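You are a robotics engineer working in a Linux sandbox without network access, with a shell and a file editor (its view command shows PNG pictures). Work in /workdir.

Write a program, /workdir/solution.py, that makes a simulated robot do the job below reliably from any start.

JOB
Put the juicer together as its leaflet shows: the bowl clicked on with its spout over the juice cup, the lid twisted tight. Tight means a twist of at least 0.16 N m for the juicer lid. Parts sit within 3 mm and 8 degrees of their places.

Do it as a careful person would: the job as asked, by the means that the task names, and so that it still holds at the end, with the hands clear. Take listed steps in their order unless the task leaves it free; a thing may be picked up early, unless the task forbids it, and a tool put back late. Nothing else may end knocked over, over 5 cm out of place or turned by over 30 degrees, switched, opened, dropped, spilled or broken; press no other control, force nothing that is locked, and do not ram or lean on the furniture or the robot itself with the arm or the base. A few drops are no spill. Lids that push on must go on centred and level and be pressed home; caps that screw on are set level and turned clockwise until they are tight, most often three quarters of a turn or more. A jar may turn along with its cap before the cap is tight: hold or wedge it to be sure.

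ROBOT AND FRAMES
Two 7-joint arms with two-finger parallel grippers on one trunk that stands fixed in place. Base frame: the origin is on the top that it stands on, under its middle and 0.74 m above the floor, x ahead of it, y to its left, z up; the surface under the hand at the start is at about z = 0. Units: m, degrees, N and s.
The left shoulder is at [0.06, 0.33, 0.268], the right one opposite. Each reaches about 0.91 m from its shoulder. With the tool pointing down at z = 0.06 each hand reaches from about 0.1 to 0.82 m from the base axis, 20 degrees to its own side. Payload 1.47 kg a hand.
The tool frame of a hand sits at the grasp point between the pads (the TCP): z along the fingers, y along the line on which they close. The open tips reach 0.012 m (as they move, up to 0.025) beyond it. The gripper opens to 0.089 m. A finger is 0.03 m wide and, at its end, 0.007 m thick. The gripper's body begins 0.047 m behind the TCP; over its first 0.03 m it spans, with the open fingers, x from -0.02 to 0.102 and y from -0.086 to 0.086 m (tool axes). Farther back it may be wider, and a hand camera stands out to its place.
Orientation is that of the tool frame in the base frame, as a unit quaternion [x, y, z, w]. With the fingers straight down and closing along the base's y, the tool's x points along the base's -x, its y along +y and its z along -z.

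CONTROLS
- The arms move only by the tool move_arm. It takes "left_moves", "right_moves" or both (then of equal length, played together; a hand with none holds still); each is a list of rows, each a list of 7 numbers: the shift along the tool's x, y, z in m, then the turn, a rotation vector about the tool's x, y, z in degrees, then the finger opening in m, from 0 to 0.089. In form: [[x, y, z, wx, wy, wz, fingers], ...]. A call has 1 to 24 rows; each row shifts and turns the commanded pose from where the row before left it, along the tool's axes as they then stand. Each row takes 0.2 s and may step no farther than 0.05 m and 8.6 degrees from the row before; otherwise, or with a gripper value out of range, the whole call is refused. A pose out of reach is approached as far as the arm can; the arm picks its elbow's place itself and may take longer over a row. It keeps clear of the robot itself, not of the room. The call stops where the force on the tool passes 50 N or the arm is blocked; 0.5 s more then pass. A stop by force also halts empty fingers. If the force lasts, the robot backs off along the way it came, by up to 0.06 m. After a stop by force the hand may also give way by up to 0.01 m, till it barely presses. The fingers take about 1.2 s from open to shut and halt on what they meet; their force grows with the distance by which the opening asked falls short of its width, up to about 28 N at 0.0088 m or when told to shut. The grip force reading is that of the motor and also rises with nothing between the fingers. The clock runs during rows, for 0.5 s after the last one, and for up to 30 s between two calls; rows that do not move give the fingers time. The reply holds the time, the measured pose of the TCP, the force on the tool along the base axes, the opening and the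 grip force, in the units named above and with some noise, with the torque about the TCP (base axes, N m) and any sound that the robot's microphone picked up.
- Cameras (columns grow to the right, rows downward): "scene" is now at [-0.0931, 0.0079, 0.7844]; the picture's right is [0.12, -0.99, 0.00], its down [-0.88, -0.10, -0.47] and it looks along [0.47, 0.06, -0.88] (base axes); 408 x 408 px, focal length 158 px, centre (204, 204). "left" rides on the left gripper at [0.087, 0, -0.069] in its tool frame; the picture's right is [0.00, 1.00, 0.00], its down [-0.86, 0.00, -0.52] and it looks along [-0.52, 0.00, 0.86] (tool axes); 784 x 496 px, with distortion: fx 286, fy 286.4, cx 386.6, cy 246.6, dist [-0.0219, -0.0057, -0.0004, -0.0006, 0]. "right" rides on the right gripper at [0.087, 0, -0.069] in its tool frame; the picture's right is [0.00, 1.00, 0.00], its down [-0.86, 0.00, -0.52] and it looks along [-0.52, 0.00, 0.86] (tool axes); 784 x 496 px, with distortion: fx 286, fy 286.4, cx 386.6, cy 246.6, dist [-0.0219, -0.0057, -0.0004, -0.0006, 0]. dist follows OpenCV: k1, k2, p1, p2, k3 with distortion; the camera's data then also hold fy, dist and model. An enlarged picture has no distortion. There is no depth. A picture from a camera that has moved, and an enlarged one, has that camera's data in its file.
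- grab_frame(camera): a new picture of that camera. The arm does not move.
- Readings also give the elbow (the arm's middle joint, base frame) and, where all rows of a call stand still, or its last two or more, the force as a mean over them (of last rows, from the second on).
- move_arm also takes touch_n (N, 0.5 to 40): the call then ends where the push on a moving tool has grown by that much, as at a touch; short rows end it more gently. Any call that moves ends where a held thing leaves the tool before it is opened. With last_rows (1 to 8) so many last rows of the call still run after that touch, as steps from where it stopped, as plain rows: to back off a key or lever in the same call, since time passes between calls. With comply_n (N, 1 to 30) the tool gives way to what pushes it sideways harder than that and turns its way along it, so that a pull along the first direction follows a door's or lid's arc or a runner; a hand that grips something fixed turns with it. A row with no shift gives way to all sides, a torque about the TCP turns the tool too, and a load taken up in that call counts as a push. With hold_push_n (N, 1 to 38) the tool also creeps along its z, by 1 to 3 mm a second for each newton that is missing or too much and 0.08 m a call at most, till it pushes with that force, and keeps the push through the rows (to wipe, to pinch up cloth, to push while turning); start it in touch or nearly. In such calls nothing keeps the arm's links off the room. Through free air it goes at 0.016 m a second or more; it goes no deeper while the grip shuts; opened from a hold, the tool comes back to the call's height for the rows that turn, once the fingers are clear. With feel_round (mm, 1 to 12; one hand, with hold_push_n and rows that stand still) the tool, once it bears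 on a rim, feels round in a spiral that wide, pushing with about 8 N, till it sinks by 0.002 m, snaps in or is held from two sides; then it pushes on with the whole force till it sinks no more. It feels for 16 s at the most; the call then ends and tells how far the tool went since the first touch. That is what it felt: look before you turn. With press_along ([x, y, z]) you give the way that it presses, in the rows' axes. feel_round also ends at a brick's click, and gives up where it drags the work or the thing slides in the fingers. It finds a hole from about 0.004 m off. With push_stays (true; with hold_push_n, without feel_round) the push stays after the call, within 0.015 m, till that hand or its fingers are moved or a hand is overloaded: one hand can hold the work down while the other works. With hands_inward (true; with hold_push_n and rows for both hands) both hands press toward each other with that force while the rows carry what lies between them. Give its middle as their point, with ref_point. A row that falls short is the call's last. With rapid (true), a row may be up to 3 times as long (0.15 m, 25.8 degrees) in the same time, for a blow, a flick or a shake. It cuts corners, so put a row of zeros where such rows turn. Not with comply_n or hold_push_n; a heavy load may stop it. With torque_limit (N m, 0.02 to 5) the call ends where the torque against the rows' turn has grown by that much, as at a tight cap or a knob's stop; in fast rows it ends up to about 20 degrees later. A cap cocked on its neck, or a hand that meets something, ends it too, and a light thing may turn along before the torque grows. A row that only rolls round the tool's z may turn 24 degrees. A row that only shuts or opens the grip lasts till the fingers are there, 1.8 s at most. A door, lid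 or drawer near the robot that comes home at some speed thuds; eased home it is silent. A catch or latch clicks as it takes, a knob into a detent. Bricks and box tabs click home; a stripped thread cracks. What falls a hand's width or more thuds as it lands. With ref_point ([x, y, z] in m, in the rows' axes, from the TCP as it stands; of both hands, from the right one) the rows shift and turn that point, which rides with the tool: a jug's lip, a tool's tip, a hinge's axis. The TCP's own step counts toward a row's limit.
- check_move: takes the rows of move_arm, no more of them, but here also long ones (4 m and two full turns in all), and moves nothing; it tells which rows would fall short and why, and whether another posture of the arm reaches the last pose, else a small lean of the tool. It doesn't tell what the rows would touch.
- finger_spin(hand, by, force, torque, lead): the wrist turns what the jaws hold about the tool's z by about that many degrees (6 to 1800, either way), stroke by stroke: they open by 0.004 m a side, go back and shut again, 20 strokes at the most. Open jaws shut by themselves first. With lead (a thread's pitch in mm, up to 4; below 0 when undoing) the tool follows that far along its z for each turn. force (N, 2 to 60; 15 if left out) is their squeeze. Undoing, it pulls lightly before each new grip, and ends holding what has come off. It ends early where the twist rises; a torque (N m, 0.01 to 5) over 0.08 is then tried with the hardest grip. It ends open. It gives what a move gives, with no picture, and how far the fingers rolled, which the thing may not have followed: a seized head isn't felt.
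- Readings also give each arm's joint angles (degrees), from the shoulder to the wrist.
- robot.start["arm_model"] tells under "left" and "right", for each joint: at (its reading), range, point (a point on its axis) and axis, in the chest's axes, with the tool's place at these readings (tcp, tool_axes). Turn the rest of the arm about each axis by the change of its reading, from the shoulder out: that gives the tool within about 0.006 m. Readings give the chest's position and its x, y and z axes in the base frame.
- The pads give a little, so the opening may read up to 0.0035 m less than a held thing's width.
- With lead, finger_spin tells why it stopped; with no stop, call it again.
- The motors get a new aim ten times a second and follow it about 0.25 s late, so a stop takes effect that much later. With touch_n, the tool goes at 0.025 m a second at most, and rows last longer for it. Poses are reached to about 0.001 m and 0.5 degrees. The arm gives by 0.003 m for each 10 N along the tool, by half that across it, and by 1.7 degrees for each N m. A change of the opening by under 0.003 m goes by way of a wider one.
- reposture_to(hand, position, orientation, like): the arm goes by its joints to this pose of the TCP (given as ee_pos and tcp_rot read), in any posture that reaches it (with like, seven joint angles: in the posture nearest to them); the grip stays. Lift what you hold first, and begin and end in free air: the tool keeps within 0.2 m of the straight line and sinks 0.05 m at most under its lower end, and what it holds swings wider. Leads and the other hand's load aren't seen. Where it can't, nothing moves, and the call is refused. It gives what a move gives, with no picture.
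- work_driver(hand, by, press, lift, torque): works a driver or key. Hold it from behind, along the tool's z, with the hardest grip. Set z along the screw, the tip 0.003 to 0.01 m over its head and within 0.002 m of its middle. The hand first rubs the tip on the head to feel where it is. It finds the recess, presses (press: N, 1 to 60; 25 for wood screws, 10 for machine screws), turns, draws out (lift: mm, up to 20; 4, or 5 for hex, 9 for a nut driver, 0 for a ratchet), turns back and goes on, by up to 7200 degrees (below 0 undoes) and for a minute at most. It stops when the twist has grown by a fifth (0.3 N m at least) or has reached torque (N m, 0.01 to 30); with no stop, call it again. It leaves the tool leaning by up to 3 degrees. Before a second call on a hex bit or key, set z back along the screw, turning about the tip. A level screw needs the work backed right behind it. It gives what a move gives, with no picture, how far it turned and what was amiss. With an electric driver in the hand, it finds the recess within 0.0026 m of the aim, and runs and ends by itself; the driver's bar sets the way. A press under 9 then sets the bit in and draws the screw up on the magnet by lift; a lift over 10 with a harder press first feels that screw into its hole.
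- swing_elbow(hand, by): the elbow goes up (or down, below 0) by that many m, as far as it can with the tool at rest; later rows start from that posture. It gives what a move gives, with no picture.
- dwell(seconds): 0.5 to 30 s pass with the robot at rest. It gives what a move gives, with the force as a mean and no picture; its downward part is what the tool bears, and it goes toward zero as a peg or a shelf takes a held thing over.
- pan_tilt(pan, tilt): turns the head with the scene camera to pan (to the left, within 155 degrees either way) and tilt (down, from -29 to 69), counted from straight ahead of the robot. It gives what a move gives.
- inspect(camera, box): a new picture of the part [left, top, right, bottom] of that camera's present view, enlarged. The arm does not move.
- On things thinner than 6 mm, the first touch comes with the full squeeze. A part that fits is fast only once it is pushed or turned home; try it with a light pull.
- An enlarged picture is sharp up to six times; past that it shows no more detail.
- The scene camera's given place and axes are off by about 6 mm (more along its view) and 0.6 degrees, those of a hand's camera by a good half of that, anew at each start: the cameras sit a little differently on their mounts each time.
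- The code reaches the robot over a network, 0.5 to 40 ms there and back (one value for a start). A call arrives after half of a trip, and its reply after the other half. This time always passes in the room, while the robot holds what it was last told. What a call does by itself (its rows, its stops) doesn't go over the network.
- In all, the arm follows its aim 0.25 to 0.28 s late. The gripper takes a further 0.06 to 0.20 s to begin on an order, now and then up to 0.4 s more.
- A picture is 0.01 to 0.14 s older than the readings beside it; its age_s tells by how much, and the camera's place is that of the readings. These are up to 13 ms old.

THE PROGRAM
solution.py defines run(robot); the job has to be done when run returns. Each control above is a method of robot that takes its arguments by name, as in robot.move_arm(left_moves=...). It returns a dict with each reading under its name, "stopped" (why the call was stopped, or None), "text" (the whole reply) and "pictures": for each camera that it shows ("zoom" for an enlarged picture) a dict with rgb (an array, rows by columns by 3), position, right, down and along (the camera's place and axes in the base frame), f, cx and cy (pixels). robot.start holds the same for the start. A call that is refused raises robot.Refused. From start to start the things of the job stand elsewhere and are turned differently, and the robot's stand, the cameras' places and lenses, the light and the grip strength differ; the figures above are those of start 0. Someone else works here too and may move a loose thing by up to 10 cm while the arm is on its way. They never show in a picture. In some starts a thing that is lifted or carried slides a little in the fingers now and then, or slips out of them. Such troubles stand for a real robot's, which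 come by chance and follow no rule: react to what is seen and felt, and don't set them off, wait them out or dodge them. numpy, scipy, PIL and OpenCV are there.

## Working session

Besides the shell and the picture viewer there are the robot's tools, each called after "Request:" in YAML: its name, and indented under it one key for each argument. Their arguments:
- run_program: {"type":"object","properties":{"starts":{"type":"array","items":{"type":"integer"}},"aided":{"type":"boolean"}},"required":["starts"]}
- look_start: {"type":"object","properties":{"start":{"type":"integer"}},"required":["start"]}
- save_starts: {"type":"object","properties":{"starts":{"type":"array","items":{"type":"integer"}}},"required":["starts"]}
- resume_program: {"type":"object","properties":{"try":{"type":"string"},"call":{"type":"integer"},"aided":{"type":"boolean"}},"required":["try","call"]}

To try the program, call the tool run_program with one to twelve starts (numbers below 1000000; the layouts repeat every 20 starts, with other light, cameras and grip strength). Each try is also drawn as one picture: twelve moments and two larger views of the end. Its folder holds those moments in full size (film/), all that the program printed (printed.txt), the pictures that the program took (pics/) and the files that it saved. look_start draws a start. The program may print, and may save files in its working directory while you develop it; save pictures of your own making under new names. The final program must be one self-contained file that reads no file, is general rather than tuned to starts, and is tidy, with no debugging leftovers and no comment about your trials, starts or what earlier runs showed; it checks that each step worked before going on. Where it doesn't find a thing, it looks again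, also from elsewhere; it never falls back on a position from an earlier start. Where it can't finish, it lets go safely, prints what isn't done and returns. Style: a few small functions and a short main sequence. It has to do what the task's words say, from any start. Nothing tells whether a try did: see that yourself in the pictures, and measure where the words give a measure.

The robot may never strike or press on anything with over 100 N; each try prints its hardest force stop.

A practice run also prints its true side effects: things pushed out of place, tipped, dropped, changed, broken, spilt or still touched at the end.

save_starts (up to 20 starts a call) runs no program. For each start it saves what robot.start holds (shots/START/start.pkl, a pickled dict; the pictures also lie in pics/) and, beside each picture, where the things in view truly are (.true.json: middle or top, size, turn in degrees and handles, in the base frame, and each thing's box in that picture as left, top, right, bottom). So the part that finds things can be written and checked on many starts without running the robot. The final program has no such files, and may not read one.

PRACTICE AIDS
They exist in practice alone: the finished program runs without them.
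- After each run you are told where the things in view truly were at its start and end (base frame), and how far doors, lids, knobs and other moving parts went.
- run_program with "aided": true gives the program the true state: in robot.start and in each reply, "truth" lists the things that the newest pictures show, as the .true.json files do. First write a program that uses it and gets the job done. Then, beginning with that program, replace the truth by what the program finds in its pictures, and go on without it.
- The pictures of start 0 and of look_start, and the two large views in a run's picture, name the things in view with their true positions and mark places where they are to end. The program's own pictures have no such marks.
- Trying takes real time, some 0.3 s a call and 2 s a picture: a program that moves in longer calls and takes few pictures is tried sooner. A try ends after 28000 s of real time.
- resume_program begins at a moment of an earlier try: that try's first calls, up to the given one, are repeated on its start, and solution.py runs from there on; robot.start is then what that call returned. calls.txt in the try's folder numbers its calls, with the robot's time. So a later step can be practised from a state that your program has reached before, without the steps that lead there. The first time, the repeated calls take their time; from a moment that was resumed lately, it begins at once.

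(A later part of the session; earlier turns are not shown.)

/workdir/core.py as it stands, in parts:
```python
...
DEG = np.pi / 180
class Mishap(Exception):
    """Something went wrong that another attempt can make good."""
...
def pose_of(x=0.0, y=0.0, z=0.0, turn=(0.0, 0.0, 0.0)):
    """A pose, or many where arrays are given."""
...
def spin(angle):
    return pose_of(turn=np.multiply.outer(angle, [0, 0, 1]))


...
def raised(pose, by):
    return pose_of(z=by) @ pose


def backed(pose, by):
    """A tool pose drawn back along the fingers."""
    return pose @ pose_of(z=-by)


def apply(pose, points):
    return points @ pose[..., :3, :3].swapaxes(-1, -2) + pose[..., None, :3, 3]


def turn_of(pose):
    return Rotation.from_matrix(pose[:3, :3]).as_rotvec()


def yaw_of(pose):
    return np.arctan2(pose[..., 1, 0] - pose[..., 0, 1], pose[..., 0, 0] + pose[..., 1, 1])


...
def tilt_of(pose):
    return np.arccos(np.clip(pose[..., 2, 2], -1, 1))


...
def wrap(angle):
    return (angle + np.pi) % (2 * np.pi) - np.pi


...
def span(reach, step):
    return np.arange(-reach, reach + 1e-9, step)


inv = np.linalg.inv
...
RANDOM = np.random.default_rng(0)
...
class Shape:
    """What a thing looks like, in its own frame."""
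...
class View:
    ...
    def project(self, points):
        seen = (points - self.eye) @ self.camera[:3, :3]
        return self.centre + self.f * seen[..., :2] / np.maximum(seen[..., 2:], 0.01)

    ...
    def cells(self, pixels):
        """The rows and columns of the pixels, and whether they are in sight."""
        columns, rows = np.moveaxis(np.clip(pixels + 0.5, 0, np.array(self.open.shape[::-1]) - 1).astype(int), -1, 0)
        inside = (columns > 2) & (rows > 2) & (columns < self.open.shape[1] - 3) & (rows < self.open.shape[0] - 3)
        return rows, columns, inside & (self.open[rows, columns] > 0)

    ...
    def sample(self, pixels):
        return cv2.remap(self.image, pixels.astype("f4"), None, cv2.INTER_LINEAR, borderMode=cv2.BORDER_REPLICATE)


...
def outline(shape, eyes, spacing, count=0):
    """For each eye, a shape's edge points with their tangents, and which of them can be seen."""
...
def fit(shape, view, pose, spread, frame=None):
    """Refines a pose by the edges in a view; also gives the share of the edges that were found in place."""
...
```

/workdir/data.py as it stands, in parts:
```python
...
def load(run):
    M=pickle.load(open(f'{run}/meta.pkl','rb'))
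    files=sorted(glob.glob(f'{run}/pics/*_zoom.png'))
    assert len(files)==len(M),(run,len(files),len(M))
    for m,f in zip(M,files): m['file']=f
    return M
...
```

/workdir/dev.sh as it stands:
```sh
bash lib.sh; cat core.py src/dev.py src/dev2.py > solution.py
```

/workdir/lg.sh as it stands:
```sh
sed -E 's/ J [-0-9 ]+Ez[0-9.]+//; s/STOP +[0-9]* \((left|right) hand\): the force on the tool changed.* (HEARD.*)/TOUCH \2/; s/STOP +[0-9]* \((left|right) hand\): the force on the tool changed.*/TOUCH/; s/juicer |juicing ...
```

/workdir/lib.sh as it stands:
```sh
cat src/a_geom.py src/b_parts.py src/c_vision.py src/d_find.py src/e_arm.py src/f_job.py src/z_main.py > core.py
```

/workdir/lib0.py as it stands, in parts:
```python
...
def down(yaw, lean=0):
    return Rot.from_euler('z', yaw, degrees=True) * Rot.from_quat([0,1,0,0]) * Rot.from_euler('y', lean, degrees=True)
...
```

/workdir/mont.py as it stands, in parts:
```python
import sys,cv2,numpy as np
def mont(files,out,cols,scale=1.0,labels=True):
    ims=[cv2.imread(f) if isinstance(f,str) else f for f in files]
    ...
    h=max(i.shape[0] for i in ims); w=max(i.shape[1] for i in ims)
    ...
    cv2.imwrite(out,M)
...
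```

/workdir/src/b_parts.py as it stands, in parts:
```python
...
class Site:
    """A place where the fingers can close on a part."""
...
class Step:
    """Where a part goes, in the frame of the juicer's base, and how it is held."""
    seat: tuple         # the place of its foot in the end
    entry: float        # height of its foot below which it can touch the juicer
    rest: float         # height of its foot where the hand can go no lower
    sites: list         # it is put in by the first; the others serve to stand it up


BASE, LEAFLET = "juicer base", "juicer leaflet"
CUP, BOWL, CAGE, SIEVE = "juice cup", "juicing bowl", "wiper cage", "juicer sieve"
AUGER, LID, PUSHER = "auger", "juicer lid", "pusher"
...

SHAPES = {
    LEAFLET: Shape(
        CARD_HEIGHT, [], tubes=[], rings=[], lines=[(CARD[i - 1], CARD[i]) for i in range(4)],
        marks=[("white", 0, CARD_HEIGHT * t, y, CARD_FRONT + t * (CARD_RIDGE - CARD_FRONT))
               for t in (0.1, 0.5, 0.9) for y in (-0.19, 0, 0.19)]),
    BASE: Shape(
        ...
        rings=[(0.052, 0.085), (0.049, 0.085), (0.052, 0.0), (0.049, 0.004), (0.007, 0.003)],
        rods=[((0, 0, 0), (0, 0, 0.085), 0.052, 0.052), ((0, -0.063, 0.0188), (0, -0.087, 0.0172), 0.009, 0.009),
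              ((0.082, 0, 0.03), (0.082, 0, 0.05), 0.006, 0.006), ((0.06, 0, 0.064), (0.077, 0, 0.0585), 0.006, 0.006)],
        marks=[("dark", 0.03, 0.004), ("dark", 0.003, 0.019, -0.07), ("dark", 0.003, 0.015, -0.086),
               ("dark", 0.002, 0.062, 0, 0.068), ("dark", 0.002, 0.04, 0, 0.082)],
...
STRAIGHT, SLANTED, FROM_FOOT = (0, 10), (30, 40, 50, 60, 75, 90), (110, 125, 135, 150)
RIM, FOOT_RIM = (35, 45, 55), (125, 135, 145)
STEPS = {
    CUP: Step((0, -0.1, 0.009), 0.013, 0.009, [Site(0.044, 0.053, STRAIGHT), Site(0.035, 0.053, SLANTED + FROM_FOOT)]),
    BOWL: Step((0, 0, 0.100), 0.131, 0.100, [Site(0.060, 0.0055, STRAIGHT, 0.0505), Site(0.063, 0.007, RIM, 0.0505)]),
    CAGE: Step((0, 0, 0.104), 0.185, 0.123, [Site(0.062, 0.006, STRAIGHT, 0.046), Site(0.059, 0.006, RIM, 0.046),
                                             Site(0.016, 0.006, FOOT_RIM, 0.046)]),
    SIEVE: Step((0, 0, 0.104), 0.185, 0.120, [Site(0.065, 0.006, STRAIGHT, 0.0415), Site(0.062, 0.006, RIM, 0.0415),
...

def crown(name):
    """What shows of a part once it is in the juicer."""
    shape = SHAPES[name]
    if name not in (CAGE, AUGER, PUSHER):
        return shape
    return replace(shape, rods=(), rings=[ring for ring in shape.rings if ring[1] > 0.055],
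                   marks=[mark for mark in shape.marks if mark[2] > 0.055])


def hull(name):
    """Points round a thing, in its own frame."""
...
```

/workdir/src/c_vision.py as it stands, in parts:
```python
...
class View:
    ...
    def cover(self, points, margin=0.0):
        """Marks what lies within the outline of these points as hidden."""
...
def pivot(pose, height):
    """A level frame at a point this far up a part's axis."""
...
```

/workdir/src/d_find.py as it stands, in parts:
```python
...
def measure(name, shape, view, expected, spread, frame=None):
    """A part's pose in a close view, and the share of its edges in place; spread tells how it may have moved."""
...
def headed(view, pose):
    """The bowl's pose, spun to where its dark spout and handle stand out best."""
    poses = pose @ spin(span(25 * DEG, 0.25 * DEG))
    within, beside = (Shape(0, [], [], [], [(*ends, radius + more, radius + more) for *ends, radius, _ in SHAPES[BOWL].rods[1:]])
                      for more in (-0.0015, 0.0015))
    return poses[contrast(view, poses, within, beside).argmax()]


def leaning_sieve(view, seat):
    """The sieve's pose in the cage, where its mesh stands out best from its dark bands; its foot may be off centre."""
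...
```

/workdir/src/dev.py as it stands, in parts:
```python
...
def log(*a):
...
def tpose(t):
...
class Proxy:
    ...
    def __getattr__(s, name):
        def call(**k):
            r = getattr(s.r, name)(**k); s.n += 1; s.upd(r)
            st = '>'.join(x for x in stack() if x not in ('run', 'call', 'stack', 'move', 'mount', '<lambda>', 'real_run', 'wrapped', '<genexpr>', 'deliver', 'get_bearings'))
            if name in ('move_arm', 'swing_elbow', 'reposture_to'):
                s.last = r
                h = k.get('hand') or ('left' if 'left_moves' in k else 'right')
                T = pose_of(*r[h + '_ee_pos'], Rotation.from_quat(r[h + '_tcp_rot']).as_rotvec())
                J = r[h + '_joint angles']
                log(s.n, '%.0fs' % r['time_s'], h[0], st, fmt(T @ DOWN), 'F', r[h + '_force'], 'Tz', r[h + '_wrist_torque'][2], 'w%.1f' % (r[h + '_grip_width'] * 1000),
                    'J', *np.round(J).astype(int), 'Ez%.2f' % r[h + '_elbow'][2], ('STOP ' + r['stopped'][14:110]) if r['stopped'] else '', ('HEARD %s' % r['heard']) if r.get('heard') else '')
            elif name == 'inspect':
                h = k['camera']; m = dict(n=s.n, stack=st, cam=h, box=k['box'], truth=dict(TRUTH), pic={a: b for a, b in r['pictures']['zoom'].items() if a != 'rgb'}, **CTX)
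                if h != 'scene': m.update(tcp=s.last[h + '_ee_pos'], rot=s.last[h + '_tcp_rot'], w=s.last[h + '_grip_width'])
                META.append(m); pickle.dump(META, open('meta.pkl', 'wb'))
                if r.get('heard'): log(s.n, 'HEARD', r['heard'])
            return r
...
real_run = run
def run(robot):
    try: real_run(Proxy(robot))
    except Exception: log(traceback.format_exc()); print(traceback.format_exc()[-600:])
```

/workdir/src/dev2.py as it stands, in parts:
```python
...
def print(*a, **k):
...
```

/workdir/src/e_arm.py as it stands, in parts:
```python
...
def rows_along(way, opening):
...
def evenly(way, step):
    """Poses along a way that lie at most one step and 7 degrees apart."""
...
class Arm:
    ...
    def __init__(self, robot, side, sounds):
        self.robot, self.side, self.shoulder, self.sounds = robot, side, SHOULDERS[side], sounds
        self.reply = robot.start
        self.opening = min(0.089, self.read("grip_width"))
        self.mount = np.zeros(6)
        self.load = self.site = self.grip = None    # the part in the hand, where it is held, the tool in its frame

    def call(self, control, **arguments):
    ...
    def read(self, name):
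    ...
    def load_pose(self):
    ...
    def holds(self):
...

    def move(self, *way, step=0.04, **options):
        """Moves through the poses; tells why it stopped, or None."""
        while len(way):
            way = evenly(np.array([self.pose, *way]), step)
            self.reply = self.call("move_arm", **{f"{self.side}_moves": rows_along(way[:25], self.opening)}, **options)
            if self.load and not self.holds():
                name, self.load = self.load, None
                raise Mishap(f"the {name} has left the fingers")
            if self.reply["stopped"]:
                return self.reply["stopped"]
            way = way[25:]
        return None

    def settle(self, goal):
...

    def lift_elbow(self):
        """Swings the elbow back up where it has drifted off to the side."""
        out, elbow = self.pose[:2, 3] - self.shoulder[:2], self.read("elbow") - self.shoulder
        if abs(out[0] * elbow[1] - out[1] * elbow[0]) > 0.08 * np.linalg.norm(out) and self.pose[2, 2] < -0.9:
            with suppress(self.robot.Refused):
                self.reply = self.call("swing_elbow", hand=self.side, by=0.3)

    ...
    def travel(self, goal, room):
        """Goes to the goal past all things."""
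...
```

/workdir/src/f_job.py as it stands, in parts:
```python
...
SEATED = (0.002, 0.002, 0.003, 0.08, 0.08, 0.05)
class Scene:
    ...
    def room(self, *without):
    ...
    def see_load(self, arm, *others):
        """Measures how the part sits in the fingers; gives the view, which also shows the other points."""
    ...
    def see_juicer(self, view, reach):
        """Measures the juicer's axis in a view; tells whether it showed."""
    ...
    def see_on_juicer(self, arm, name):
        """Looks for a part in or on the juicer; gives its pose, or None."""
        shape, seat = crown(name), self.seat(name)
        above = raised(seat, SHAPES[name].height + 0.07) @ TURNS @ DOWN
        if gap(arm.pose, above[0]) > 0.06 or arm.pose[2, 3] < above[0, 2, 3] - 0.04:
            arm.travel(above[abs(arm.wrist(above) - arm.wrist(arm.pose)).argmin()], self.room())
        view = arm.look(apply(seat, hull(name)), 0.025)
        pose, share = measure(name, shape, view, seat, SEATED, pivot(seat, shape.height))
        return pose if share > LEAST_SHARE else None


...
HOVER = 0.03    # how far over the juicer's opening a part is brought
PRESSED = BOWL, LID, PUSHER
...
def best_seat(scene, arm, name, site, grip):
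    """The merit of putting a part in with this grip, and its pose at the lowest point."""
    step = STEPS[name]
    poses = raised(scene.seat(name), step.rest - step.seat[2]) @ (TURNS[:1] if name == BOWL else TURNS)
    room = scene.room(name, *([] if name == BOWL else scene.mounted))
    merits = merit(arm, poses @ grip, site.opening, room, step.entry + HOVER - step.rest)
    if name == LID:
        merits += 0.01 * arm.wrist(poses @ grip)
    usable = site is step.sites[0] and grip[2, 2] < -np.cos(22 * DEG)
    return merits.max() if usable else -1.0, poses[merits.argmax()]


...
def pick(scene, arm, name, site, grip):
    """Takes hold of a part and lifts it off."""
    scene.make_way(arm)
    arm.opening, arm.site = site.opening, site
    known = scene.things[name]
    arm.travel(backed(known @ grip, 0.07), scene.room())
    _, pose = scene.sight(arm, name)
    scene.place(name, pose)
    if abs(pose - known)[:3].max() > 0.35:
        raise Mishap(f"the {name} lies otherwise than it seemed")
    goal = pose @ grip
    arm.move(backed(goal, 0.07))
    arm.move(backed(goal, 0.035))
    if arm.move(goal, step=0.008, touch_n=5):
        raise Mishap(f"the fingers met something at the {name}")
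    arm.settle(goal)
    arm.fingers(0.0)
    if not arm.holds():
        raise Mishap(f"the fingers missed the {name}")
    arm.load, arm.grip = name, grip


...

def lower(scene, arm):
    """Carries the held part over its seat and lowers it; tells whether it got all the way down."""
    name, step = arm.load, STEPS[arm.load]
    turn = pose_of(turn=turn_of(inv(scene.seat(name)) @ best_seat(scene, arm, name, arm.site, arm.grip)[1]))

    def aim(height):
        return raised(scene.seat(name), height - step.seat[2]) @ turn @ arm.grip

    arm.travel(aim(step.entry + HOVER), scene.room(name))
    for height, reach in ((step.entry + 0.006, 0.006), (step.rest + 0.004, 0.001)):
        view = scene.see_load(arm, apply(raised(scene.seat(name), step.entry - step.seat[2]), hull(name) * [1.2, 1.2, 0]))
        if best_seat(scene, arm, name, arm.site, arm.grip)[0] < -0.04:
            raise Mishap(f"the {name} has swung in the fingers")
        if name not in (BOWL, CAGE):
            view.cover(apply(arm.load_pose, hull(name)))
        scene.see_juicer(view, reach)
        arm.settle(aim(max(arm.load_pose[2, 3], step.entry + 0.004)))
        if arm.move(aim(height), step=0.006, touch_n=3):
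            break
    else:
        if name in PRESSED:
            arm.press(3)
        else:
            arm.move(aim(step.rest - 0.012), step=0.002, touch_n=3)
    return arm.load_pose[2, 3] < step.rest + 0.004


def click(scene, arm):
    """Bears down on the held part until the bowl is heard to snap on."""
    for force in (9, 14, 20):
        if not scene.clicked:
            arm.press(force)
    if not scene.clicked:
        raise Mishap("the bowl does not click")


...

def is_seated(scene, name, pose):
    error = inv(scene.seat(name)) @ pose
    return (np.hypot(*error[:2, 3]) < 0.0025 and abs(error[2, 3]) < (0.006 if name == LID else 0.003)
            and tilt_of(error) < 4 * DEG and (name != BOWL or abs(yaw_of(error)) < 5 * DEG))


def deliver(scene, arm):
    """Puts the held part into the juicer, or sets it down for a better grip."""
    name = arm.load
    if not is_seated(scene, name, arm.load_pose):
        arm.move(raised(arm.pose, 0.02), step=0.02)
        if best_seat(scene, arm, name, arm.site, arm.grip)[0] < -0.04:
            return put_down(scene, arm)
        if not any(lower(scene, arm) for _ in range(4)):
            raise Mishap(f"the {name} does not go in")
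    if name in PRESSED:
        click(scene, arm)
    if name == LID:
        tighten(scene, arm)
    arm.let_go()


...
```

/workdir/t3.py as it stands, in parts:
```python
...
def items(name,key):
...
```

```bash
cd /workdir && cat runs/019_start2/log.txt
```

```text
[0 0 0] 1 {} [-0.  0.  0.] [ 0.   -0.    0.11]
[0 0 0] 1 {} [-0.  0.  0.] [ 0.   -0.    0.11]
[0. 0. 5.] 3 {} [-0.99  0.2  -0.2 ] [ 0. -0. -0.]
[0. 0. 5.] 3 {} [-1.08 -0.4   0.6 ] [ 0. -0. -0.]
[0. 0. 5.] 3 {} [-0.47  0.1   0.  ] [ 0. -0. -0.]
[0. 0. 5.] 3 {} [-0.46 -0.2   0.2 ] [-0.11 -0.    0.11]
[0.5 0.  0. ] 1 {} [ 0.04 -0.4   0.4 ] [ 0. -0. -0.]
[0.5 0.  0. ] 1 {} [-0.46 -0.4   0.4 ] [ 0.   -0.    0.11]
[0.5 0.  0. ] 1 {} [0.04 0.1  0.3 ] [ 0.   -0.    0.11]
[0.5 0.  0. ] 1 {} [-0.56 -0.1   0.3 ] [ 0.   -0.    0.11]
[0.  0.2 0. ] 1 {} [-0.56 -0.3   0.3 ] [ 0.   -0.    0.11]
[0.  0.2 0. ] 1 {} [ 0.34 -0.5   0.4 ] [ 0. -0. -0.]
[0.  0.2 0. ] 1 {} [ 0.34 -0.7   0.4 ] [ 0.   -0.    0.11]
[0.  0.2 0. ] 1 {} [ 0.34 -0.9   0.4 ] [ 0.   -0.    0.11]
[ 0. -1.  0.] 1 {} [0.34 0.1  0.4 ] [ 0.   -0.    0.11]
[ 0. -1.  0.] 1 {} [ 0.14 -0.5   0.4 ] [ 0. -0. -0.]
[ 0. -1.  0.] 1 {} [-0.15 -0.4   0.6 ] [-0.11 -0.    0.11]
[  0.   0. -12.] 1 {} [ 0.12 -0.4  -0.5 ] [ 0.   -0.    0.11]
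[ 0.  0. 12.] 8 {'touch_n': 3} [-0.16  0.1  -0.3 ] [ 0. -0. -0.]
[  0.   0. -12.] 1 {} [ 0.32  0.3  -0.4 ] [ 0.   -0.    0.11]
[ 0.  0. 12.] 8 {'touch_n': 3} [0.04 0.2  0.5 ] [ 0. -0. -0.]
[  0.   0. -12.] 1 {} [0.62 1.11 0.59] [ 0.   -0.    0.11]
[ 0.  0. 12.] 8 {'touch_n': 3} [0.34 0.6  0.5 ] [ 0. -0. -0.]
[  0.   0. -12.] 1 {} [ 0.12 -0.9   1.4 ] [ 0.   -0.    0.11]
[ 0.  0. 12.] 8 {'touch_n': 3} [-0.05 -0.3   0.9 ] [ 0. -0. -0.]
[0. 0. 1.] 1 {} [-0.05 -0.3   0.9 ] [ 0. -0. -0.]
[0. 0. 1.] 1 {} [ 0.05 -0.3  -0.1 ] [ 0.   -0.    0.11]
[0. 0. 1.] 1 {} [-0.15  0.5   0.2 ] [ 0. -0. -0.]
[0. 0. 1.] 1 {} [0.05 0.7  0.5 ] [ 0. -0. -0.]
[0. 0. 1.] 1 {} [-0.24  0.1   0.6 ] [ 0.   -0.    0.11]
[  0.   0. -40.] 2 {} [-0.22 -0.7   0.9 ] [ 0.   -0.11  0.11]
[  0.   0. -40.] 2 {} [-0.9 -0.2  0.2] [ 0.   -0.11  0.11]
[  0.   0. -40.] 2 {} [-1.19 -0.6  -0.4 ] [ 0.   -0.    0.11]
[0 0 0] 1 {} [-0.98 -0.4  -0.  ] [ 0.   -0.    0.11]
```

```bash
cd /workdir && python - <<'E'
def sub(f,a,b,c=1):
    s=open(f).read(); assert a in s,(f,a); open(f,'w').write(s.replace(a,b,c))
f='src/e_arm.py'
s=open(f).read(); a=s.index('    def move(self'); b=s.index('    def lift_elbow(')
s=s[:a]+'''    def send(self, way, **options):
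        """Runs one call along the way and keeps track of the commanded pose; tells why it stopped, or None."""
        self.reply = self.call("move_arm", **{f"{self.side}_moves": rows_along(way, self.opening)}, **options)
        error = inv(way[-1]) @ self.pose
        shift, turn = error[:3, 3], turn_of(error)
        astray = self.reply["stopped"] or "hold_push_n" in options or np.linalg.norm([*shift, *0.1 * turn]) > 0.003
        self.aim = self.pose if astray else way[-1] @ pose_of(*0.3 * shift, 0.3 * turn)
        if self.load and not self.holds():
            name, self.load = self.load, None
            raise Mishap(f"the {name} has left the fingers")
        return self.reply["stopped"]

    def move(self, *way, step=0.04, **options):
        """Moves through the poses; tells why it stopped, or None."""
        stop = None
        while len(way) and not stop:
            way = evenly(np.array([self.aim, *way]), step)
            stop, way = self.send(way[:25], **options), way[25:]
        return stop

    def press(self, force, goal=None):
        """Bears straight down with this force, on the spot or on the way to a pose."""
        way = np.array([self.aim] * 6) if goal is None else evenly(np.array([self.aim, goal]), 0.01)
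        self.send(way, hold_push_n=force, press_along=[float(value) for value in -self.aim[2, :3]])

    def fingers(self, opening):
        self.opening = opening
        self.send(np.array([self.aim] * 2))

    def let_go(self):
        """Opens the fingers a little, without flinging the part, and draws them back."""
        self.load = None
        for opening in (self.site.width + 0.006, self.site.width + 0.016):
            if opening > self.opening:
                self.fingers(opening)
        self.move(backed(self.aim, 0.06), step=0.02)

'''+s[b:]
s=s.replace('''        self.mount = np.zeros(6)
''','''        self.aim, self.mount = self.pose, np.zeros(6)
''')
open(f,'w').write(s)

f='src/b_parts.py'
sub(f,'''    entry: float        # height of its foot below which it can touch the juicer
''','''    top: float          # height of the juicer that its foot has to pass over
    gate: float         # height of its foot at the narrowest opening on its way down
''')
sub(f,'Step((0, -0.1, 0.009), 0.013, 0.009, [Site(0.044, 0.053, STRAIGHT), Site','Step((0, -0.1, 0.009), 0.013, 0.013, 0.009,\n              [Site(0.044, 0.053, STRAIGHT), Site')
s=open(f).read(); a=s.index('    BOWL: Step('); b=s.index('def crown')
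s=s[:a]+'''    BOWL: Step((0, 0, 0.100), 0.131, 0.131, 0.100,
               [Site(0.060, 0.0055, STRAIGHT, 0.0505), Site(0.063, 0.007, RIM, 0.0505)]),
    CAGE: Step((0, 0, 0.104), 0.185, 0.185, 0.123,
               [Site(0.062, 0.006, STRAIGHT, 0.046), Site(0.059, 0.006, RIM, 0.046), Site(0.016, 0.006, FOOT_RIM, 0.046)]),
    SIEVE: Step((0, 0, 0.104), 0.185, 0.185, 0.120,
                [Site(0.065, 0.006, STRAIGHT, 0.0415), Site(0.062, 0.006, RIM, 0.0415), Site(0.013, 0.007, FOOT_RIM, 0.028)]),
    AUGER: Step((0, 0, 0.104), 0.185, 0.131, 0.104,
                [Site(0.067, 0.0175, STRAIGHT), Site(0.05, 0.052, SLANTED), Site(0.02, 0.047, FROM_FOOT)]),
    LID: Step((0, 0, 0.173), 0.185, 0.185, 0.177,
              [Site(0.039, 0.046, STRAIGHT), Site(0.052, 0.046, SLANTED), Site(0.010, 0.005, FOOT_RIM, 0.0545)]),
    PUSHER: Step((0, 0, 0.187), 0.247, 0.247, 0.187,
                 [Site(0.062, 0.048, STRAIGHT), Site(0.066, 0.048, SLANTED), Site(0.018, 0.038, FROM_FOOT)]),
}


'''+s[b:]
open(f,'w').write(s)

f='src/f_job.py'
sub(f,'step.entry + HOVER - step.rest)','step.top + HOVER - step.rest)')
sub(f,'''    arm.settle(goal)
''','')
s=open(f).read(); a=s.index('def lower('); b=s.index('def click(')
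s=s[:a]+'''def lower(scene, arm):
    """Carries the held part over its seat and feels it in; tells whether it got all the way down."""
    name, step = arm.load, STEPS[arm.load]
    turn = pose_of(turn=turn_of(inv(scene.seat(name)) @ best_seat(scene, arm, name, arm.site, arm.grip)[1]))

    def aim(height, aside=(0, 0)):
        return pose_of(*aside, height - step.seat[2]) @ scene.seat(name) @ turn @ arm.grip

    arm.travel(aim(step.top + HOVER), scene.room(name))
    for height, reach in ((step.top + 0.008, 0.006), (step.gate + 0.005, 0.001)):
        view = scene.see_load(arm, apply(raised(scene.seat(name), step.top - step.seat[2]), hull(name) * [1.2, 1.2, 0]))
        if best_seat(scene, arm, name, arm.site, arm.grip)[0] < -0.04:
            raise Mishap(f"the {name} has swung in the fingers")
        if name not in (BOWL, CAGE):
            view.cover(apply(arm.load_pose, hull(name)))
        scene.see_juicer(view, reach)
        if arm.move(aim(max(arm.load_pose[2, 3], step.top + 0.008)), aim(height), step=0.006, touch_n=4):
            return False
    through = max(step.gate - 0.007, step.rest + 0.002)
    for aside in RANDOM.normal(size=(4, 2)) * [[0], [0], [0.0007], [0.0007]]:
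        if not arm.move(aim(through, aside), step=0.0015, touch_n=2.5) or arm.load_pose[2, 3] < through + 0.003:
            break
        arm.move(aim(step.gate + 0.004, aside))
    else:
        return False
    arm.move(aim(step.rest + (0.002 if name in PRESSED else -0.008), aside), step=0.003, touch_n=4)
    return arm.load_pose[2, 3] < step.rest + 0.006


'''+s[b:]
a=s.index('def is_seated('); b=s.index('def deliver(')
s=s[:a]+'''def is_seated(scene, name, pose):
    middle = pose_of(z=SHAPES[name].height / 2)
    error = inv(scene.seat(name) @ middle) @ pose @ middle
    return (np.hypot(*error[:2, 3]) < (0.0022 if name == CUP else 0.003) and abs(error[2, 3]) < 0.006
            and tilt_of(error) < 4.5 * DEG and (name != BOWL or abs(yaw_of(error)) < 5 * DEG))


'''+s[b:]
s=s.replace('''    if name in PRESSED:
        click(scene, arm)
''','''    if name in PRESSED:
        arm.press(4)
        click(scene, arm)
''')
s=s.replace('''        pose, share = measure(name, shape, view, seat, SEATED, pivot(seat, shape.height))
''','''        if name not in (CUP, BOWL, LID):
            self.see_juicer(view, 0.001)
            seat = self.seat(name)
        pose, share = measure(name, shape, view, seat, SEATED, pivot(seat, shape.height))
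        if name == SIEVE and pose[2, 3] < seat[2, 3] + 0.012:
            pose = leaning_sieve(view, seat)
''')
open(f,'w').write(s)
E
bash dev.sh
```

```text
(no output)
```

Request:
run_program:
  starts: [2]
  aided: true

```text
start 2: the program ran to its end; ended at 296 s after 199 calls; force stops 0; side effects: none; picture: runs/020_start2/film.png
truly, at the start (base frame, m): juicer base middle [0.315, 0.224, 0.066], turned 123.0 degrees; wiper cage middle [0.406, 0.594, 0.042], turned -17.0 degrees; juicer sieve middle [0.272, -0.3, 0.043], turned -91.0 degrees; auger middle [0.437, -0.142, 0.043], turned 87.0 degrees; pusher middle [0.301, 0.402, 0.042], turned 17.0 degrees; juice cup middle [0.244, 0.545, 0.037], turned 152.0 degrees; juicing bowl middle [0.257, -0.136, 0.047], turned 166.0 degrees; juicer lid middle [0.453, 0.45, 0.041], turned -90.0 degrees; juicer leaflet middle [0.546, 0.15, 0.133], turned -90.0 degrees; right juicer tray middle [0.358, -0.215, 0.006], turned -90.0 degrees; left juicer tray middle [0.358, 0.515, 0.006], turned -90.0 degrees
truly, at the end (base frame, m): juicer base middle [0.315, 0.224, 0.066], turned 123.0 degrees; wiper cage middle [0.284, 0.205, 0.142], turned -92.0 degrees; juicer sieve middle [0.285, 0.206, 0.143], turned -55.0 degrees; auger middle [0.284, 0.204, 0.143], turned 112.0 degrees; pusher middle [0.283, 0.204, 0.226], turned -25.0 degrees; juice cup middle [0.367, 0.258, 0.042], turned -137.0 degrees; juicing bowl middle [0.295, 0.233, 0.143], turned 121.0 degrees; juicer lid middle [0.284, 0.204, 0.211], turned 131.0 degrees; left juicer tray middle [0.358, 0.515, 0.006], turned -90.0 degrees; right juicer tray middle [0.358, -0.215, 0.006], turned -90.0 degrees
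the juice cup is in place
the juicing bowl is in place
the wiper cage is in place
the juicer sieve is in place
the auger is in place
the juicer lid is in place
the pusher is in place
```

```bash
cd /workdir; W=150 bash lg.sh runs/020_start2 | grep -vE "travel|FIND .* None|let_go|pick" | sed -n 12,170p
```

```text
  CAL right [-3.23 -1.11 -3.99  0.12  0.03 -0.15] d(-0.8 0.2 0.0) dy0.6 Tt0
PLAN cup left 0 (247.7 542.0 1.3 y35 t0.0) lean 10
  SIGHT cup (244.0 545.0 4.2 y35 t0.0) d(-0.0 -0.0 0.2) Tt0 [0.31, 0.94, 0.94, 0.95, 0.91]
43 78s l send (247.4 543.6 88.7 y155 t10.0) F [0.6, -0.3, -0.7] Tz -0.01 w53.3  
  LOAD cup (366.5 260.4 36.4 y103 t0.4) d(-0.3 -0.5 -0.6) Tt0 [0.51, 0.93, 0.93] slid 5.9
  JUICER True d(-0.8 -0.7 0.0) dy0.1 Tt0 [0.67, 0.49]
46 84s l lower>send (368.4 259.8 90.9 y-137 t9.6) F [0.2, 0.7, -0.8] Tz 0.0 w52.1  
  LOAD cup (367.5 258.5 21.1 y103 t0.2) d(-0.5 -0.4 0.1) Tt0 [0.9, 0.93, 0.69] slid 0.3
  JUICER True d(-1.1 -0.6 0.0) dy0.2 Tt0 [0.85, 0.72]
48 86s l lower>send (368.3 259.8 87.8 y-137 t9.7) F [-0.7, 0.4, -0.9] Tz 0.03 w52.1  
49 87s l lower>send (367.5 258.8 80.8 y-137 t9.7) F [-0.4, -0.2, -0.5] Tz 0.01 w52.1  
50 88s l lower>send (367.9 258.7 78.7 y-137 t9.7) F [0.5, 1.1, -0.1] Tz -0.01 w52.1 TOUCH
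  ON cup ('(-0.5 0.1 -0.0 y-0 t0.3)', 'd(0.0 -0.2 -0.0) Tt0', True) [0.93, 0.94, 0.94]
PRINT the cup is in place
PLAN bowl left 0 (277.5 -172.1 2.7 y171 t0.0) lean 0
  SIGHT bowl (269.4 -163.9 3.1 y160 t0.0) d(0.1 -0.7 -0.9) dy-5.7 Tt0 [0.26, 0.82, 0.8, 0.82]
63 103s l send (302.4 -123.2 107.1 y140 t0.1) F [-0.1, 0.0, -1.5] Tz -0.02 w4.8  
  LOAD bowl (284.2 204.3 161.2 y131 t0.4) d(-1.2 0.5 -0.8) dy1.6 Tt0 [0.73, 0.7, 0.66] slid 1.3
  JUICER True d(-0.0 0.2 0.0) dy-0.0 Tt0 [0.5, 0.5]
67 111s l lower>send (334.2 208.3 224.6 y96 t0.2) F [0.8, -0.3, -2.2] Tz 0.02 w4.8  
  LOAD bowl (284.8 204.1 139.6 y123 t0.0) d(-0.6 0.1 -1.4) dy2.1 Tt0 [0.79, 0.73, 0.76] slid 0.3
  JUICER True d(-0.2 0.4 0.0) dy-0.1 Tt0 [0.53, 0.53]
69 112s l lower>send (333.5 208.5 221.1 y96 t0.3) F [0.1, -0.4, -1.8] Tz 0.0 w4.8  
70 114s l lower>send (334.1 208.1 209.8 y95 t0.2) F [-0.4, 0.0, -1.9] Tz -0.01 w4.8  
71 116s l lower>send (333.9 207.8 187.0 y95 t0.2) F [-0.3, 0.3, -1.5] Tz 0.0 w4.8  
72 118s l press>send (333.1 208.7 183.5 y95 t0.2) F [-3.5, 1.1, 2.4] Tz 0.02 w4.8  HEARD snap
  ON bowl ('(0.2 0.3 -0.7 y-2 t0.1)', 'd(-0.5 -0.5 -0.7) dy0.4 Tt0', True) [0.85, 0.85, 0.85]
PRINT the bowl is in place
PLAN cage left 0 (410.0 589.5 2.1 y136 t0.0) lean 0
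  SIGHT cage (406.1 593.8 3.9 y136 t0.0) d(0.1 -0.2 -0.1) Tt0 [0.44, 0.88, 0.89, 0.88, 0.55]
84 134s l send (409.5 549.2 110.0 y-174 t0.2) F [-0.1, -0.1, -1.3] Tz 0.01 w6.0  
  LOAD cage (283.1 205.7 213.5 y63 t0.5) d(0.5 0.8 -0.5) Tt1 [0.82, 0.84, 0.84] slid 1.4
  JUICER True d(-0.4 0.5 0.0) dy-0.5 Tt0 [0.66, 0.66]
87 143s l lower>send (242.4 187.2 279.6 y112 t0.4) F [0.0, -0.1, -0.6] Tz 0.0 w6.0  
  LOAD cage (284.4 204.4 193.4 y62 t0.1) d(0.3 0.4 -0.6) Tt0 [0.82, 0.82, 0.82] slid 0.4
  JUICER True d(-0.3 0.5 0.0) dy-0.7 Tt0 [0.64, 0.65]
89 145s l lower>send (241.8 187.2 276.9 y112 t0.4) F [-0.1, 0.4, -1.3] Tz 0.0 w6.0  
90 147s l lower>send (243.1 187.0 263.9 y112 t0.4) F [0.2, -0.3, -0.2] Tz 0.02 w6.0  
91 152s l lower>send (243.3 187.0 209.8 y112 t0.4) F [0.0, -0.1, 0.7] Tz -0.01 w6.0 TOUCH
  JUICER True d(-0.3 0.5 0.0) dy-0.7 Tt0 [0.74, 0.74]
  ON cage ('(-0.7 0.5 0.2 y-0 t0.2)', 'd(-0.0 -0.1 0.2) Tt0', True) [0.74, 0.74, 0.75, 0.55, 0.54]
PRINT the cage is in place
PLAN sieve left 0 (270.9 -305.5 3.5 y-130 t0.0) lean 0
  SIGHT sieve (271.9 -300.2 3.8 y-128 t0.0) d(-0.1 -0.2 -0.2) Tt0 [0.54, 0.92, 0.92, 0.92]
105 165s l send (296.4 -268.7 112.8 y142 t0.2) F [-0.5, 0.4, -0.2] Tz 0.02 w6.5  
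  LOAD sieve (287.9 215.3 200.6 y-88 t8.4) d(0.4 -0.8 -0.8) Tt8 [0.57, 0.51, 0.79] slid 18.1
  JUICER True d(-0.9 -0.5 0.0) dy-1.5 Tt0 [0.57, 0.55]
109 174s l lower>send (284.3 246.5 291.6 y-178 t8.7) F [0.6, 0.5, -0.5] Tz -0.01 w6.5  
  LOAD sieve (284.1 202.8 193.1 y-88 t0.2) d(-0.0 -0.1 -0.9) Tt0 [0.88, 0.88, 0.85] slid 0.7
  JUICER True d(-0.3 -0.1 0.0) dy-1.8 Tt0 [0.63, 0.64]
111 176s l lower>send (284.5 246.6 289.4 y-179 t8.6) F [0.4, 0.0, -0.8] Tz -0.02 w6.5  
112 178s l lower>send (284.9 247.4 277.7 y-179 t8.6) F [-0.3, -0.6, -0.6] Tz 0.02 w6.5  
113 184s l lower>send (284.8 247.7 211.8 y-179 t8.6) F [-0.2, 1.3, 0.7] Tz 0.0 w6.5 TOUCH
  JUICER True d(-0.5 -0.3 0.0) dy-1.9 Tt0 [0.79, 0.78]
  ON sieve ('(2.0 -2.3 1.7 y-0 t3.3)', 'd(-1.4 -1.1 1.7) Tt0', True) [0.79, 0.78, 0.67, 0.71, 0.73]
PRINT the sieve is in place
PLAN auger left 0 (433.3 -147.9 3.6 y-94 t0.0) lean 0
  SIGHT auger (436.5 -141.3 2.5 y-94 t0.0) d(-0.5 0.7 -1.5) Tt0 [0.42, 0.83, 0.83, 0.85]
126 199s l send (436.5 -140.6 110.9 y126 t0.2) F [0.1, 0.3, -0.2] Tz -0.02 w18.0  
  LOAD auger (285.3 203.7 217.2 y-69 t0.4) d(-0.9 0.8 -0.8) Tt0 [0.81, 0.68, 0.68] slid 1.7
  JUICER True d(-0.4 -0.3 0.0) dy-2.7 Tt0 [0.74, 0.76]
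130 207s l lower>send (284.7 204.1 282.2 y150 t0.7) F [-0.3, -1.2, -1.0] Tz 0.01 w18.0  
  LOAD auger (284.3 203.8 192.1 y-70 t0.3) d(-0.6 -0.0 -0.9) Tt1 [0.77, 0.73, 0.77] slid 0.4
  JUICER True d(-0.4 0.2 0.0) dy-2.9 Tt0 [0.8, 0.81]
132 211s l lower>send (284.6 204.9 225.9 y150 t0.7) F [0.3, 0.4, -1.3] Tz -0.04 w18.0  
133 213s l lower>send (284.6 204.4 214.8 y150 t0.9) F [-0.5, -0.5, -2.7] Tz 0.0 w18.0  
134 215s l lower>send (284.1 204.2 193.8 y150 t0.8) F [0.1, 0.1, 0.4] Tz 0.01 w18.0 TOUCH
  JUICER True d(-0.6 0.1 0.0) dy-2.8 Tt0 [0.77, 0.76]
  ON auger ('(2.2 1.9 -0.9 y-0 t1.5)', 'd(-0.9 0.9 -0.9) Tt0', True) [0.77, 0.76, 0.88, 0.66, 0.71]
PRINT the auger is in place
PLAN lid left 0 (455.8 445.2 1.9 y159 t0.0) lean 0
  SIGHT lid (452.9 449.6 3.9 y159 t0.0) d(-0.1 -0.4 -0.1) Tt0 [0.34, 0.83, 0.82, 0.8]
147 230s l send (454.1 449.2 85.4 y-121 t0.3) F [-0.3, 0.3, -0.8] Tz 0.0 w45.9  
  LOAD lid (285.7 202.6 215.1 y-160 t1.9) d(0.4 -0.2 0.0) Tt0 [0.79, 0.8, 0.8] slid 2.1
  JUICER True d(0.5 -0.7 0.0) dy-3.0 Tt0 [0.63, 0.67]
152 239s l lower>send (284.8 203.5 254.9 y-80 t1.8) F [0.5, -0.2, -0.8] Tz 0.04 w45.1  
  LOAD lid (285.0 204.4 192.7 y-160 t1.8) d(0.1 -0.8 -0.3) Tt2 [0.83, 0.92, 0.89] slid 1.0
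  JUICER True d(0.2 -0.9 0.0) dy-3.1 Tt0 [0.54, 0.52]
154 240s l lower>send (284.6 205.2 252.1 y-80 t0.2) F [-0.2, 0.3, -0.1] Tz -0.01 w45.1  
155 242s l lower>send (284.3 205.0 241.3 y-80 t0.2) F [-0.4, -0.6, -0.7] Tz 0.01 w45.1  
156 243s l lower>send (284.3 205.1 241.3 y-80 t0.2) F [-1.3, -1.4, -1.8] Tz 0.02 w45.1  
157 244s l press>send (284.2 204.9 239.5 y-80 t0.3) F [-2.2, -2.5, 2.8] Tz 0.06 w45.1  
158 245s l tighten>press>send (284.3 204.9 239.3 y-92 t0.2) F [-1.9, -2.7, 2.6] Tz 0.05 w45.1  
159 246s l tighten>press>send (284.5 204.9 239.0 y-104 t0.2) F [-2.6, -2.4, 2.8] Tz 0.05 w45.1  
160 247s l tighten>press>send (284.4 204.9 238.5 y-116 t0.3) F [-1.9, -2.3, 3.2] Tz 0.05 w45.1  
161 248s l tighten>press>send (284.6 204.8 238.3 y-128 t0.3) F [-2.5, 0.9, 3.8] Tz 0.0 w45.1  
162 249s l tighten>press>send (284.7 204.6 238.0 y-140 t0.1) F [-2.7, 1.8, 4.3] Tz 0.08 w45.1  
163 250s l tighten>press>send (284.8 204.6 237.9 y-152 t0.2) F [-3.2, 1.1, 4.3] Tz 0.02 w45.1  
164 251s l tighten>press>send (284.8 204.5 237.7 y-164 t0.2) F [-2.5, 0.6, 4.0] Tz 0.05 w45.1  
165 252s l tighten>press>send (284.8 204.3 237.4 y-176 t0.2) F [-2.2, 1.7, 3.8] Tz 0.04 w45.1  
166 253s l tighten>press>send (284.9 203.9 236.9 y172 t0.2) F [-1.4, 0.4, 2.1] Tz 0.06 w45.1  
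167 254s l tighten>press>send (284.9 203.7 236.7 y160 t0.2) F [-0.3, -0.7, 2.8] Tz 0.03 w45.1  
168 254s l tighten>press>send (284.8 203.6 236.4 y148 t0.2) F [-1.5, 0.3, 2.7] Tz 0.01 w45.1  
169 256s l tighten>press>send (284.6 203.8 236.1 y136 t0.2) F [-1.3, 0.0, 2.4] Tz 0.05 w45.1  
170 256s l tighten>press>send (284.5 203.7 235.9 y124 t0.3) F [-1.7, 1.0, 3.2] Tz 0.05 w45.1  
171 257s l tighten>press>send (284.4 203.6 235.6 y112 t0.2) F [-1.9, 0.1, 3.4] Tz 0.23 w45.1  
172 258s l tighten>press>send (284.2 203.5 235.7 y108 t0.3) F [-1.5, 0.5, 5.5] Tz 0.26 w45.1  
173 259s l tighten>press>send (284.2 203.4 235.6 y105 t0.2) F [-1.7, -0.8, 3.2] Tz 0.31 w45.1  
  ON lid ('(1.3 -0.2 0.5 y0 t0.2)', 'd(0.1 0.3 -0.5) Tt0', True) [0.94, 0.94, 0.93]
PRINT the lid is in place
PLAN pusher left 0 (304.7 397.4 1.8 y-18 t0.0) lean 0
  SIGHT pusher (300.7 402.1 3.9 y-18 t0.0) d(-0.3 0.1 -0.1) Tt0 [0.31, 0.86, 0.87, 0.89]
186 274s l send (301.6 401.3 108.0 y-168 t0.2) F [0.2, 0.0, -0.6] Tz 0.0 w48.7  
  LOAD pusher (285.4 202.8 279.3 y-60 t0.8) d(0.0 0.2 0.3) Tt0 [0.85, 0.85, 0.86] slid 1.6
  JUICER True d(-0.2 -0.1 0.0) dy-3.1 Tt0 [0.89, 0.88]
189 280s l lower>send (284.4 204.7 338.8 y150 t0.8) F [-0.2, 0.5, -0.7] Tz -0.01 w48.7  
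  LOAD pusher (284.3 204.8 255.2 y-60 t0.2) d(0.3 -0.3 0.2) Tt1 [0.83, 0.82, 0.87] slid 0.3
  JUICER True d(-0.5 0.2 0.0) dy-3.1 Tt0 [0.89, 0.89]
191 282s l lower>send (284.3 205.9 336.2 y150 t0.8) F [-0.4, 0.5, -0.8] Tz 0.01 w48.7  
192 284s l lower>send (283.4 204.5 323.2 y150 t0.7) F [0.6, -0.9, -0.7] Tz 0.0 w48.7  
193 288s l lower>send (283.1 204.7 272.4 y150 t0.6) F [-0.2, -0.3, -0.8] Tz -0.03 w48.7  
194 289s l press>send (283.5 204.3 271.3 y150 t0.6) F [-1.3, 0.4, 3.6] Tz -0.03 w48.7  
  JUICER True d(-0.0 0.0 0.0) dy-3.1 Tt0 [0.63, 0.62]
  ON pusher ('(0.9 0.7 0.2 y0 t0.2)', 'd(0.2 0.7 -0.8) Tt0', True) [0.63, 0.62, 0.85, 0.86, 0.85]
PRINT the pusher is in place
```

```bash
cd /workdir && cat > t15.py <<'E'
from t3 import *
import core
S=SHAPES[BOWL]; D=[]
for key in('locate','in_hand','verify'):
  for run,m,v,T in items(BOWL,key):
    if m['truth'][BOWL]['tilt']>3 or run.endswith('7'): continue
    D.append((v,T))
for run in sorted(glob.glob('runs/0[2-9]*')+['runs/018_start2']):
  try: M=load(run)
  except Exception: continue
  for m in M:
    if m.get('name')==BOWL and m['cam']!='scene' and 'picture' in m['stack'] and 'look' in m['stack'] and m['truth'][BOWL]['tilt']<3: D.append((view(m,m['mount']),tpose(m['truth'][BOWL])))
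D=[(v,T,fit(replace(S,rods=S.rods[:1]),v,T,SEATED[:5]+(1e-4,))[0]) for v,T in D]
base=list(S.rods[1:])
tip=((0,-.087,.0172),(0,-.097,.0115),.009,.009); plate=((.055,0,.015),(.055,0,.062),.007,.007); low=((0.06,0,.016),(.077,0,.0215),.006,.006)
def sc(v,poses,rods,g,clip):
    eyes=apply(inv(poses),v.eye[None])[:,0]; L=[]; ok=True
    for more in(-g,g):
        E,_=outline(Shape(0,[],[],[],[(a,b,r+more,r+more) for a,b,r,_ in rods]),eyes,.002); px=v.project(apply(poses,E[...,:3])); L.append(v.sample(px).mean(-1)+.05); ok=ok&v.cells(px)[2]
    return (np.clip(np.log(L[1]/L[0]),-clip,clip)*ok).sum(1)/(ok.sum(1)+10)
for nm,rods in(('base',base),('tip',base+[tip]),('tip+plate',base+[tip,plate]),('all',base+[tip,plate,low])):
  for g,clip in((.0015,.3),(.001,.3),(.002,.3),(.0015,.15),(.003,.3)):
    e=[]
    for v,T,P in D:
        poses=P@spin(span(25*DEG,.25*DEG)); e.append(wrap(yaw_of(poses[sc(v,poses,rods,g,clip).argmax()])-yaw_of(T))/DEG)
    e=np.abs(e); print(nm,g,clip,len(e),'rms %.2f'%np.sqrt((e**2).mean()),np.sort(e)[-5:].round(1))
E
python t15.py
```

```text
base 0.0015 0.3 43 rms 4.27 [ 3.2  3.5  6.   6.  25. ]
base 0.001 0.3 43 rms 2.17 [3.  3.7 5.7 5.8 6. ]
base 0.002 0.3 43 rms 1.85 [2.5 3.  3.2 6.  6.2]
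base 0.0015 0.15 43 rms 4.23 [ 3.   3.2  6.   6.  25. ]
base 0.003 0.3 43 rms 1.67 [2.  2.2 2.5 5.2 5.5]
tip 0.0015 0.3 43 rms 1.94 [2.7 3.2 3.5 6.  6. ]
tip 0.001 0.3 43 rms 1.42 [2.2 2.3 2.3 2.5 2.5]
tip 0.002 0.3 43 rms 1.32 [2.  2.5 2.5 3.2 3.5]
tip 0.0015 0.15 43 rms 4.25 [ 3.   3.7  6.2  6.2 25. ]
tip 0.003 0.3 43 rms 1.10 [2.  2.  2.  2.2 2.5]
tip+plate 0.0015 0.3 43 rms 1.13 [1.8 1.8 1.8 2.3 2.3]
tip+plate 0.001 0.3 43 rms 1.00 [1.7 1.8 2.  2.  2. ]
tip+plate 0.002 0.3 43 rms 1.17 [2.  2.  2.3 2.3 2.5]
tip+plate 0.0015 0.15 43 rms 1.05 [1.7 1.8 1.8 2.  2.3]
tip+plate 0.003 0.3 43 rms 1.21 [2.  2.  2.  2.2 2.5]
all 0.0015 0.3 43 rms 1.00 [1.5 1.5 1.5 1.7 1.8]
all 0.001 0.3 43 rms 0.95 [1.5 1.7 1.8 2.  2. ]
all 0.002 0.3 43 rms 1.18 [1.8 2.  2.  2.3 2.3]
all 0.0015 0.15 43 rms 1.05 [1.7 1.7 1.8 1.8 2. ]
all 0.003 0.3 43 rms 1.32 [2.  2.  2.2 2.5 3. ]
```

```bash
cd /workdir && python - <<'E'
def sub(f,a,b,c=1):
    s=open(f).read(); assert a in s,(f,a); open(f,'w').write(s.replace(a,b,c))
f='src/b_parts.py'
s=open(f).read(); a=s.index("        rods=[((0, 0, 0), (0, 0, 0.085), 0.052, 0.052)"); b=s.index('        marks=[("dark", 0.03, 0.004)')
s=s[:a]+"        rods=[((0, 0, 0), (0, 0, 0.085), 0.052, 0.052), *((*ends, radius, radius) for *ends, radius in FITTINGS[:3])],\n"+s[b:]
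s=s.replace('''SHAPES = {''','''FITTINGS = [((0, -0.063, 0.0188), (0, -0.087, 0.0172), 0.009), ((0.082, 0, 0.03), (0.082, 0, 0.05), 0.006),
            ((0.06, 0, 0.064), (0.077, 0, 0.0585), 0.006), ((0.06, 0, 0.016), (0.077, 0, 0.0215), 0.006),
            ((0.055, 0, 0.015), (0.055, 0, 0.062), 0.007), ((0, -0.087, 0.0172), (0, -0.097, 0.0115), 0.009)]

SHAPES = {''').replace("FITTINGS = [","# The bowl's spout and handle, as rods (from, to, radius).\nFITTINGS = [")
open(f,'w').write(s)
sub('src/d_find.py','for *ends, radius, _ in SHAPES[BOWL].rods[1:]])','for *ends, radius in FITTINGS])')
s=open('src/dev.py').read()
s=s.replace("""    try: real_run(Proxy(robot))
""","""    try:
        p = Proxy(robot); real_run(p); p.grab_frame(camera='scene'); p.grab_frame(camera='left'); p.grab_frame(camera='right')
        if BASE in TRUTH:
            B = tpose(TRUTH[BASE]); o = []
            for n in STEPS:
                t = TRUTH[n]; d = (tpose(t)[:3, 3] - (B @ pose_of(*STEPS[n].seat))[:3, 3]) * 1000
                o.append('%s %.1f/%.0f t%d%s' % (n[-4:], np.hypot(*d[:2]), d[2], t['tilt'], ' dy%.0f' % (wrap((t['yaw'] - TRUTH[BASE]['yaw']) * DEG) / DEG) if n == BOWL else ''))
            log('END', *o)
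""")
s=s.replace("'get_bearings')","'get_bearings', 'send')")
open('src/dev.py','w').write(s)
E
cat > sm.sh <<'E'
for d in "$@"; do echo "== $d $(tail -n 3 $d/calls.txt | head -1 | cut -c1-20)"; W=${W:-150} bash lg.sh $d | grep -E "PRINT|FAIL|MOVED|HEARD|STOP|END|Error|SLOW|(LOAD|ON|CAL).*!!|JUICER False|slid ([4-9]|[0-9][0-9])|FIND.*[0-9] 0\.[0-9]+ |nudge" | grep -vE "is in place|nudge>travel" | head -${N:-30}; done
E
bash dev.sh
```

```text
(no output)
```

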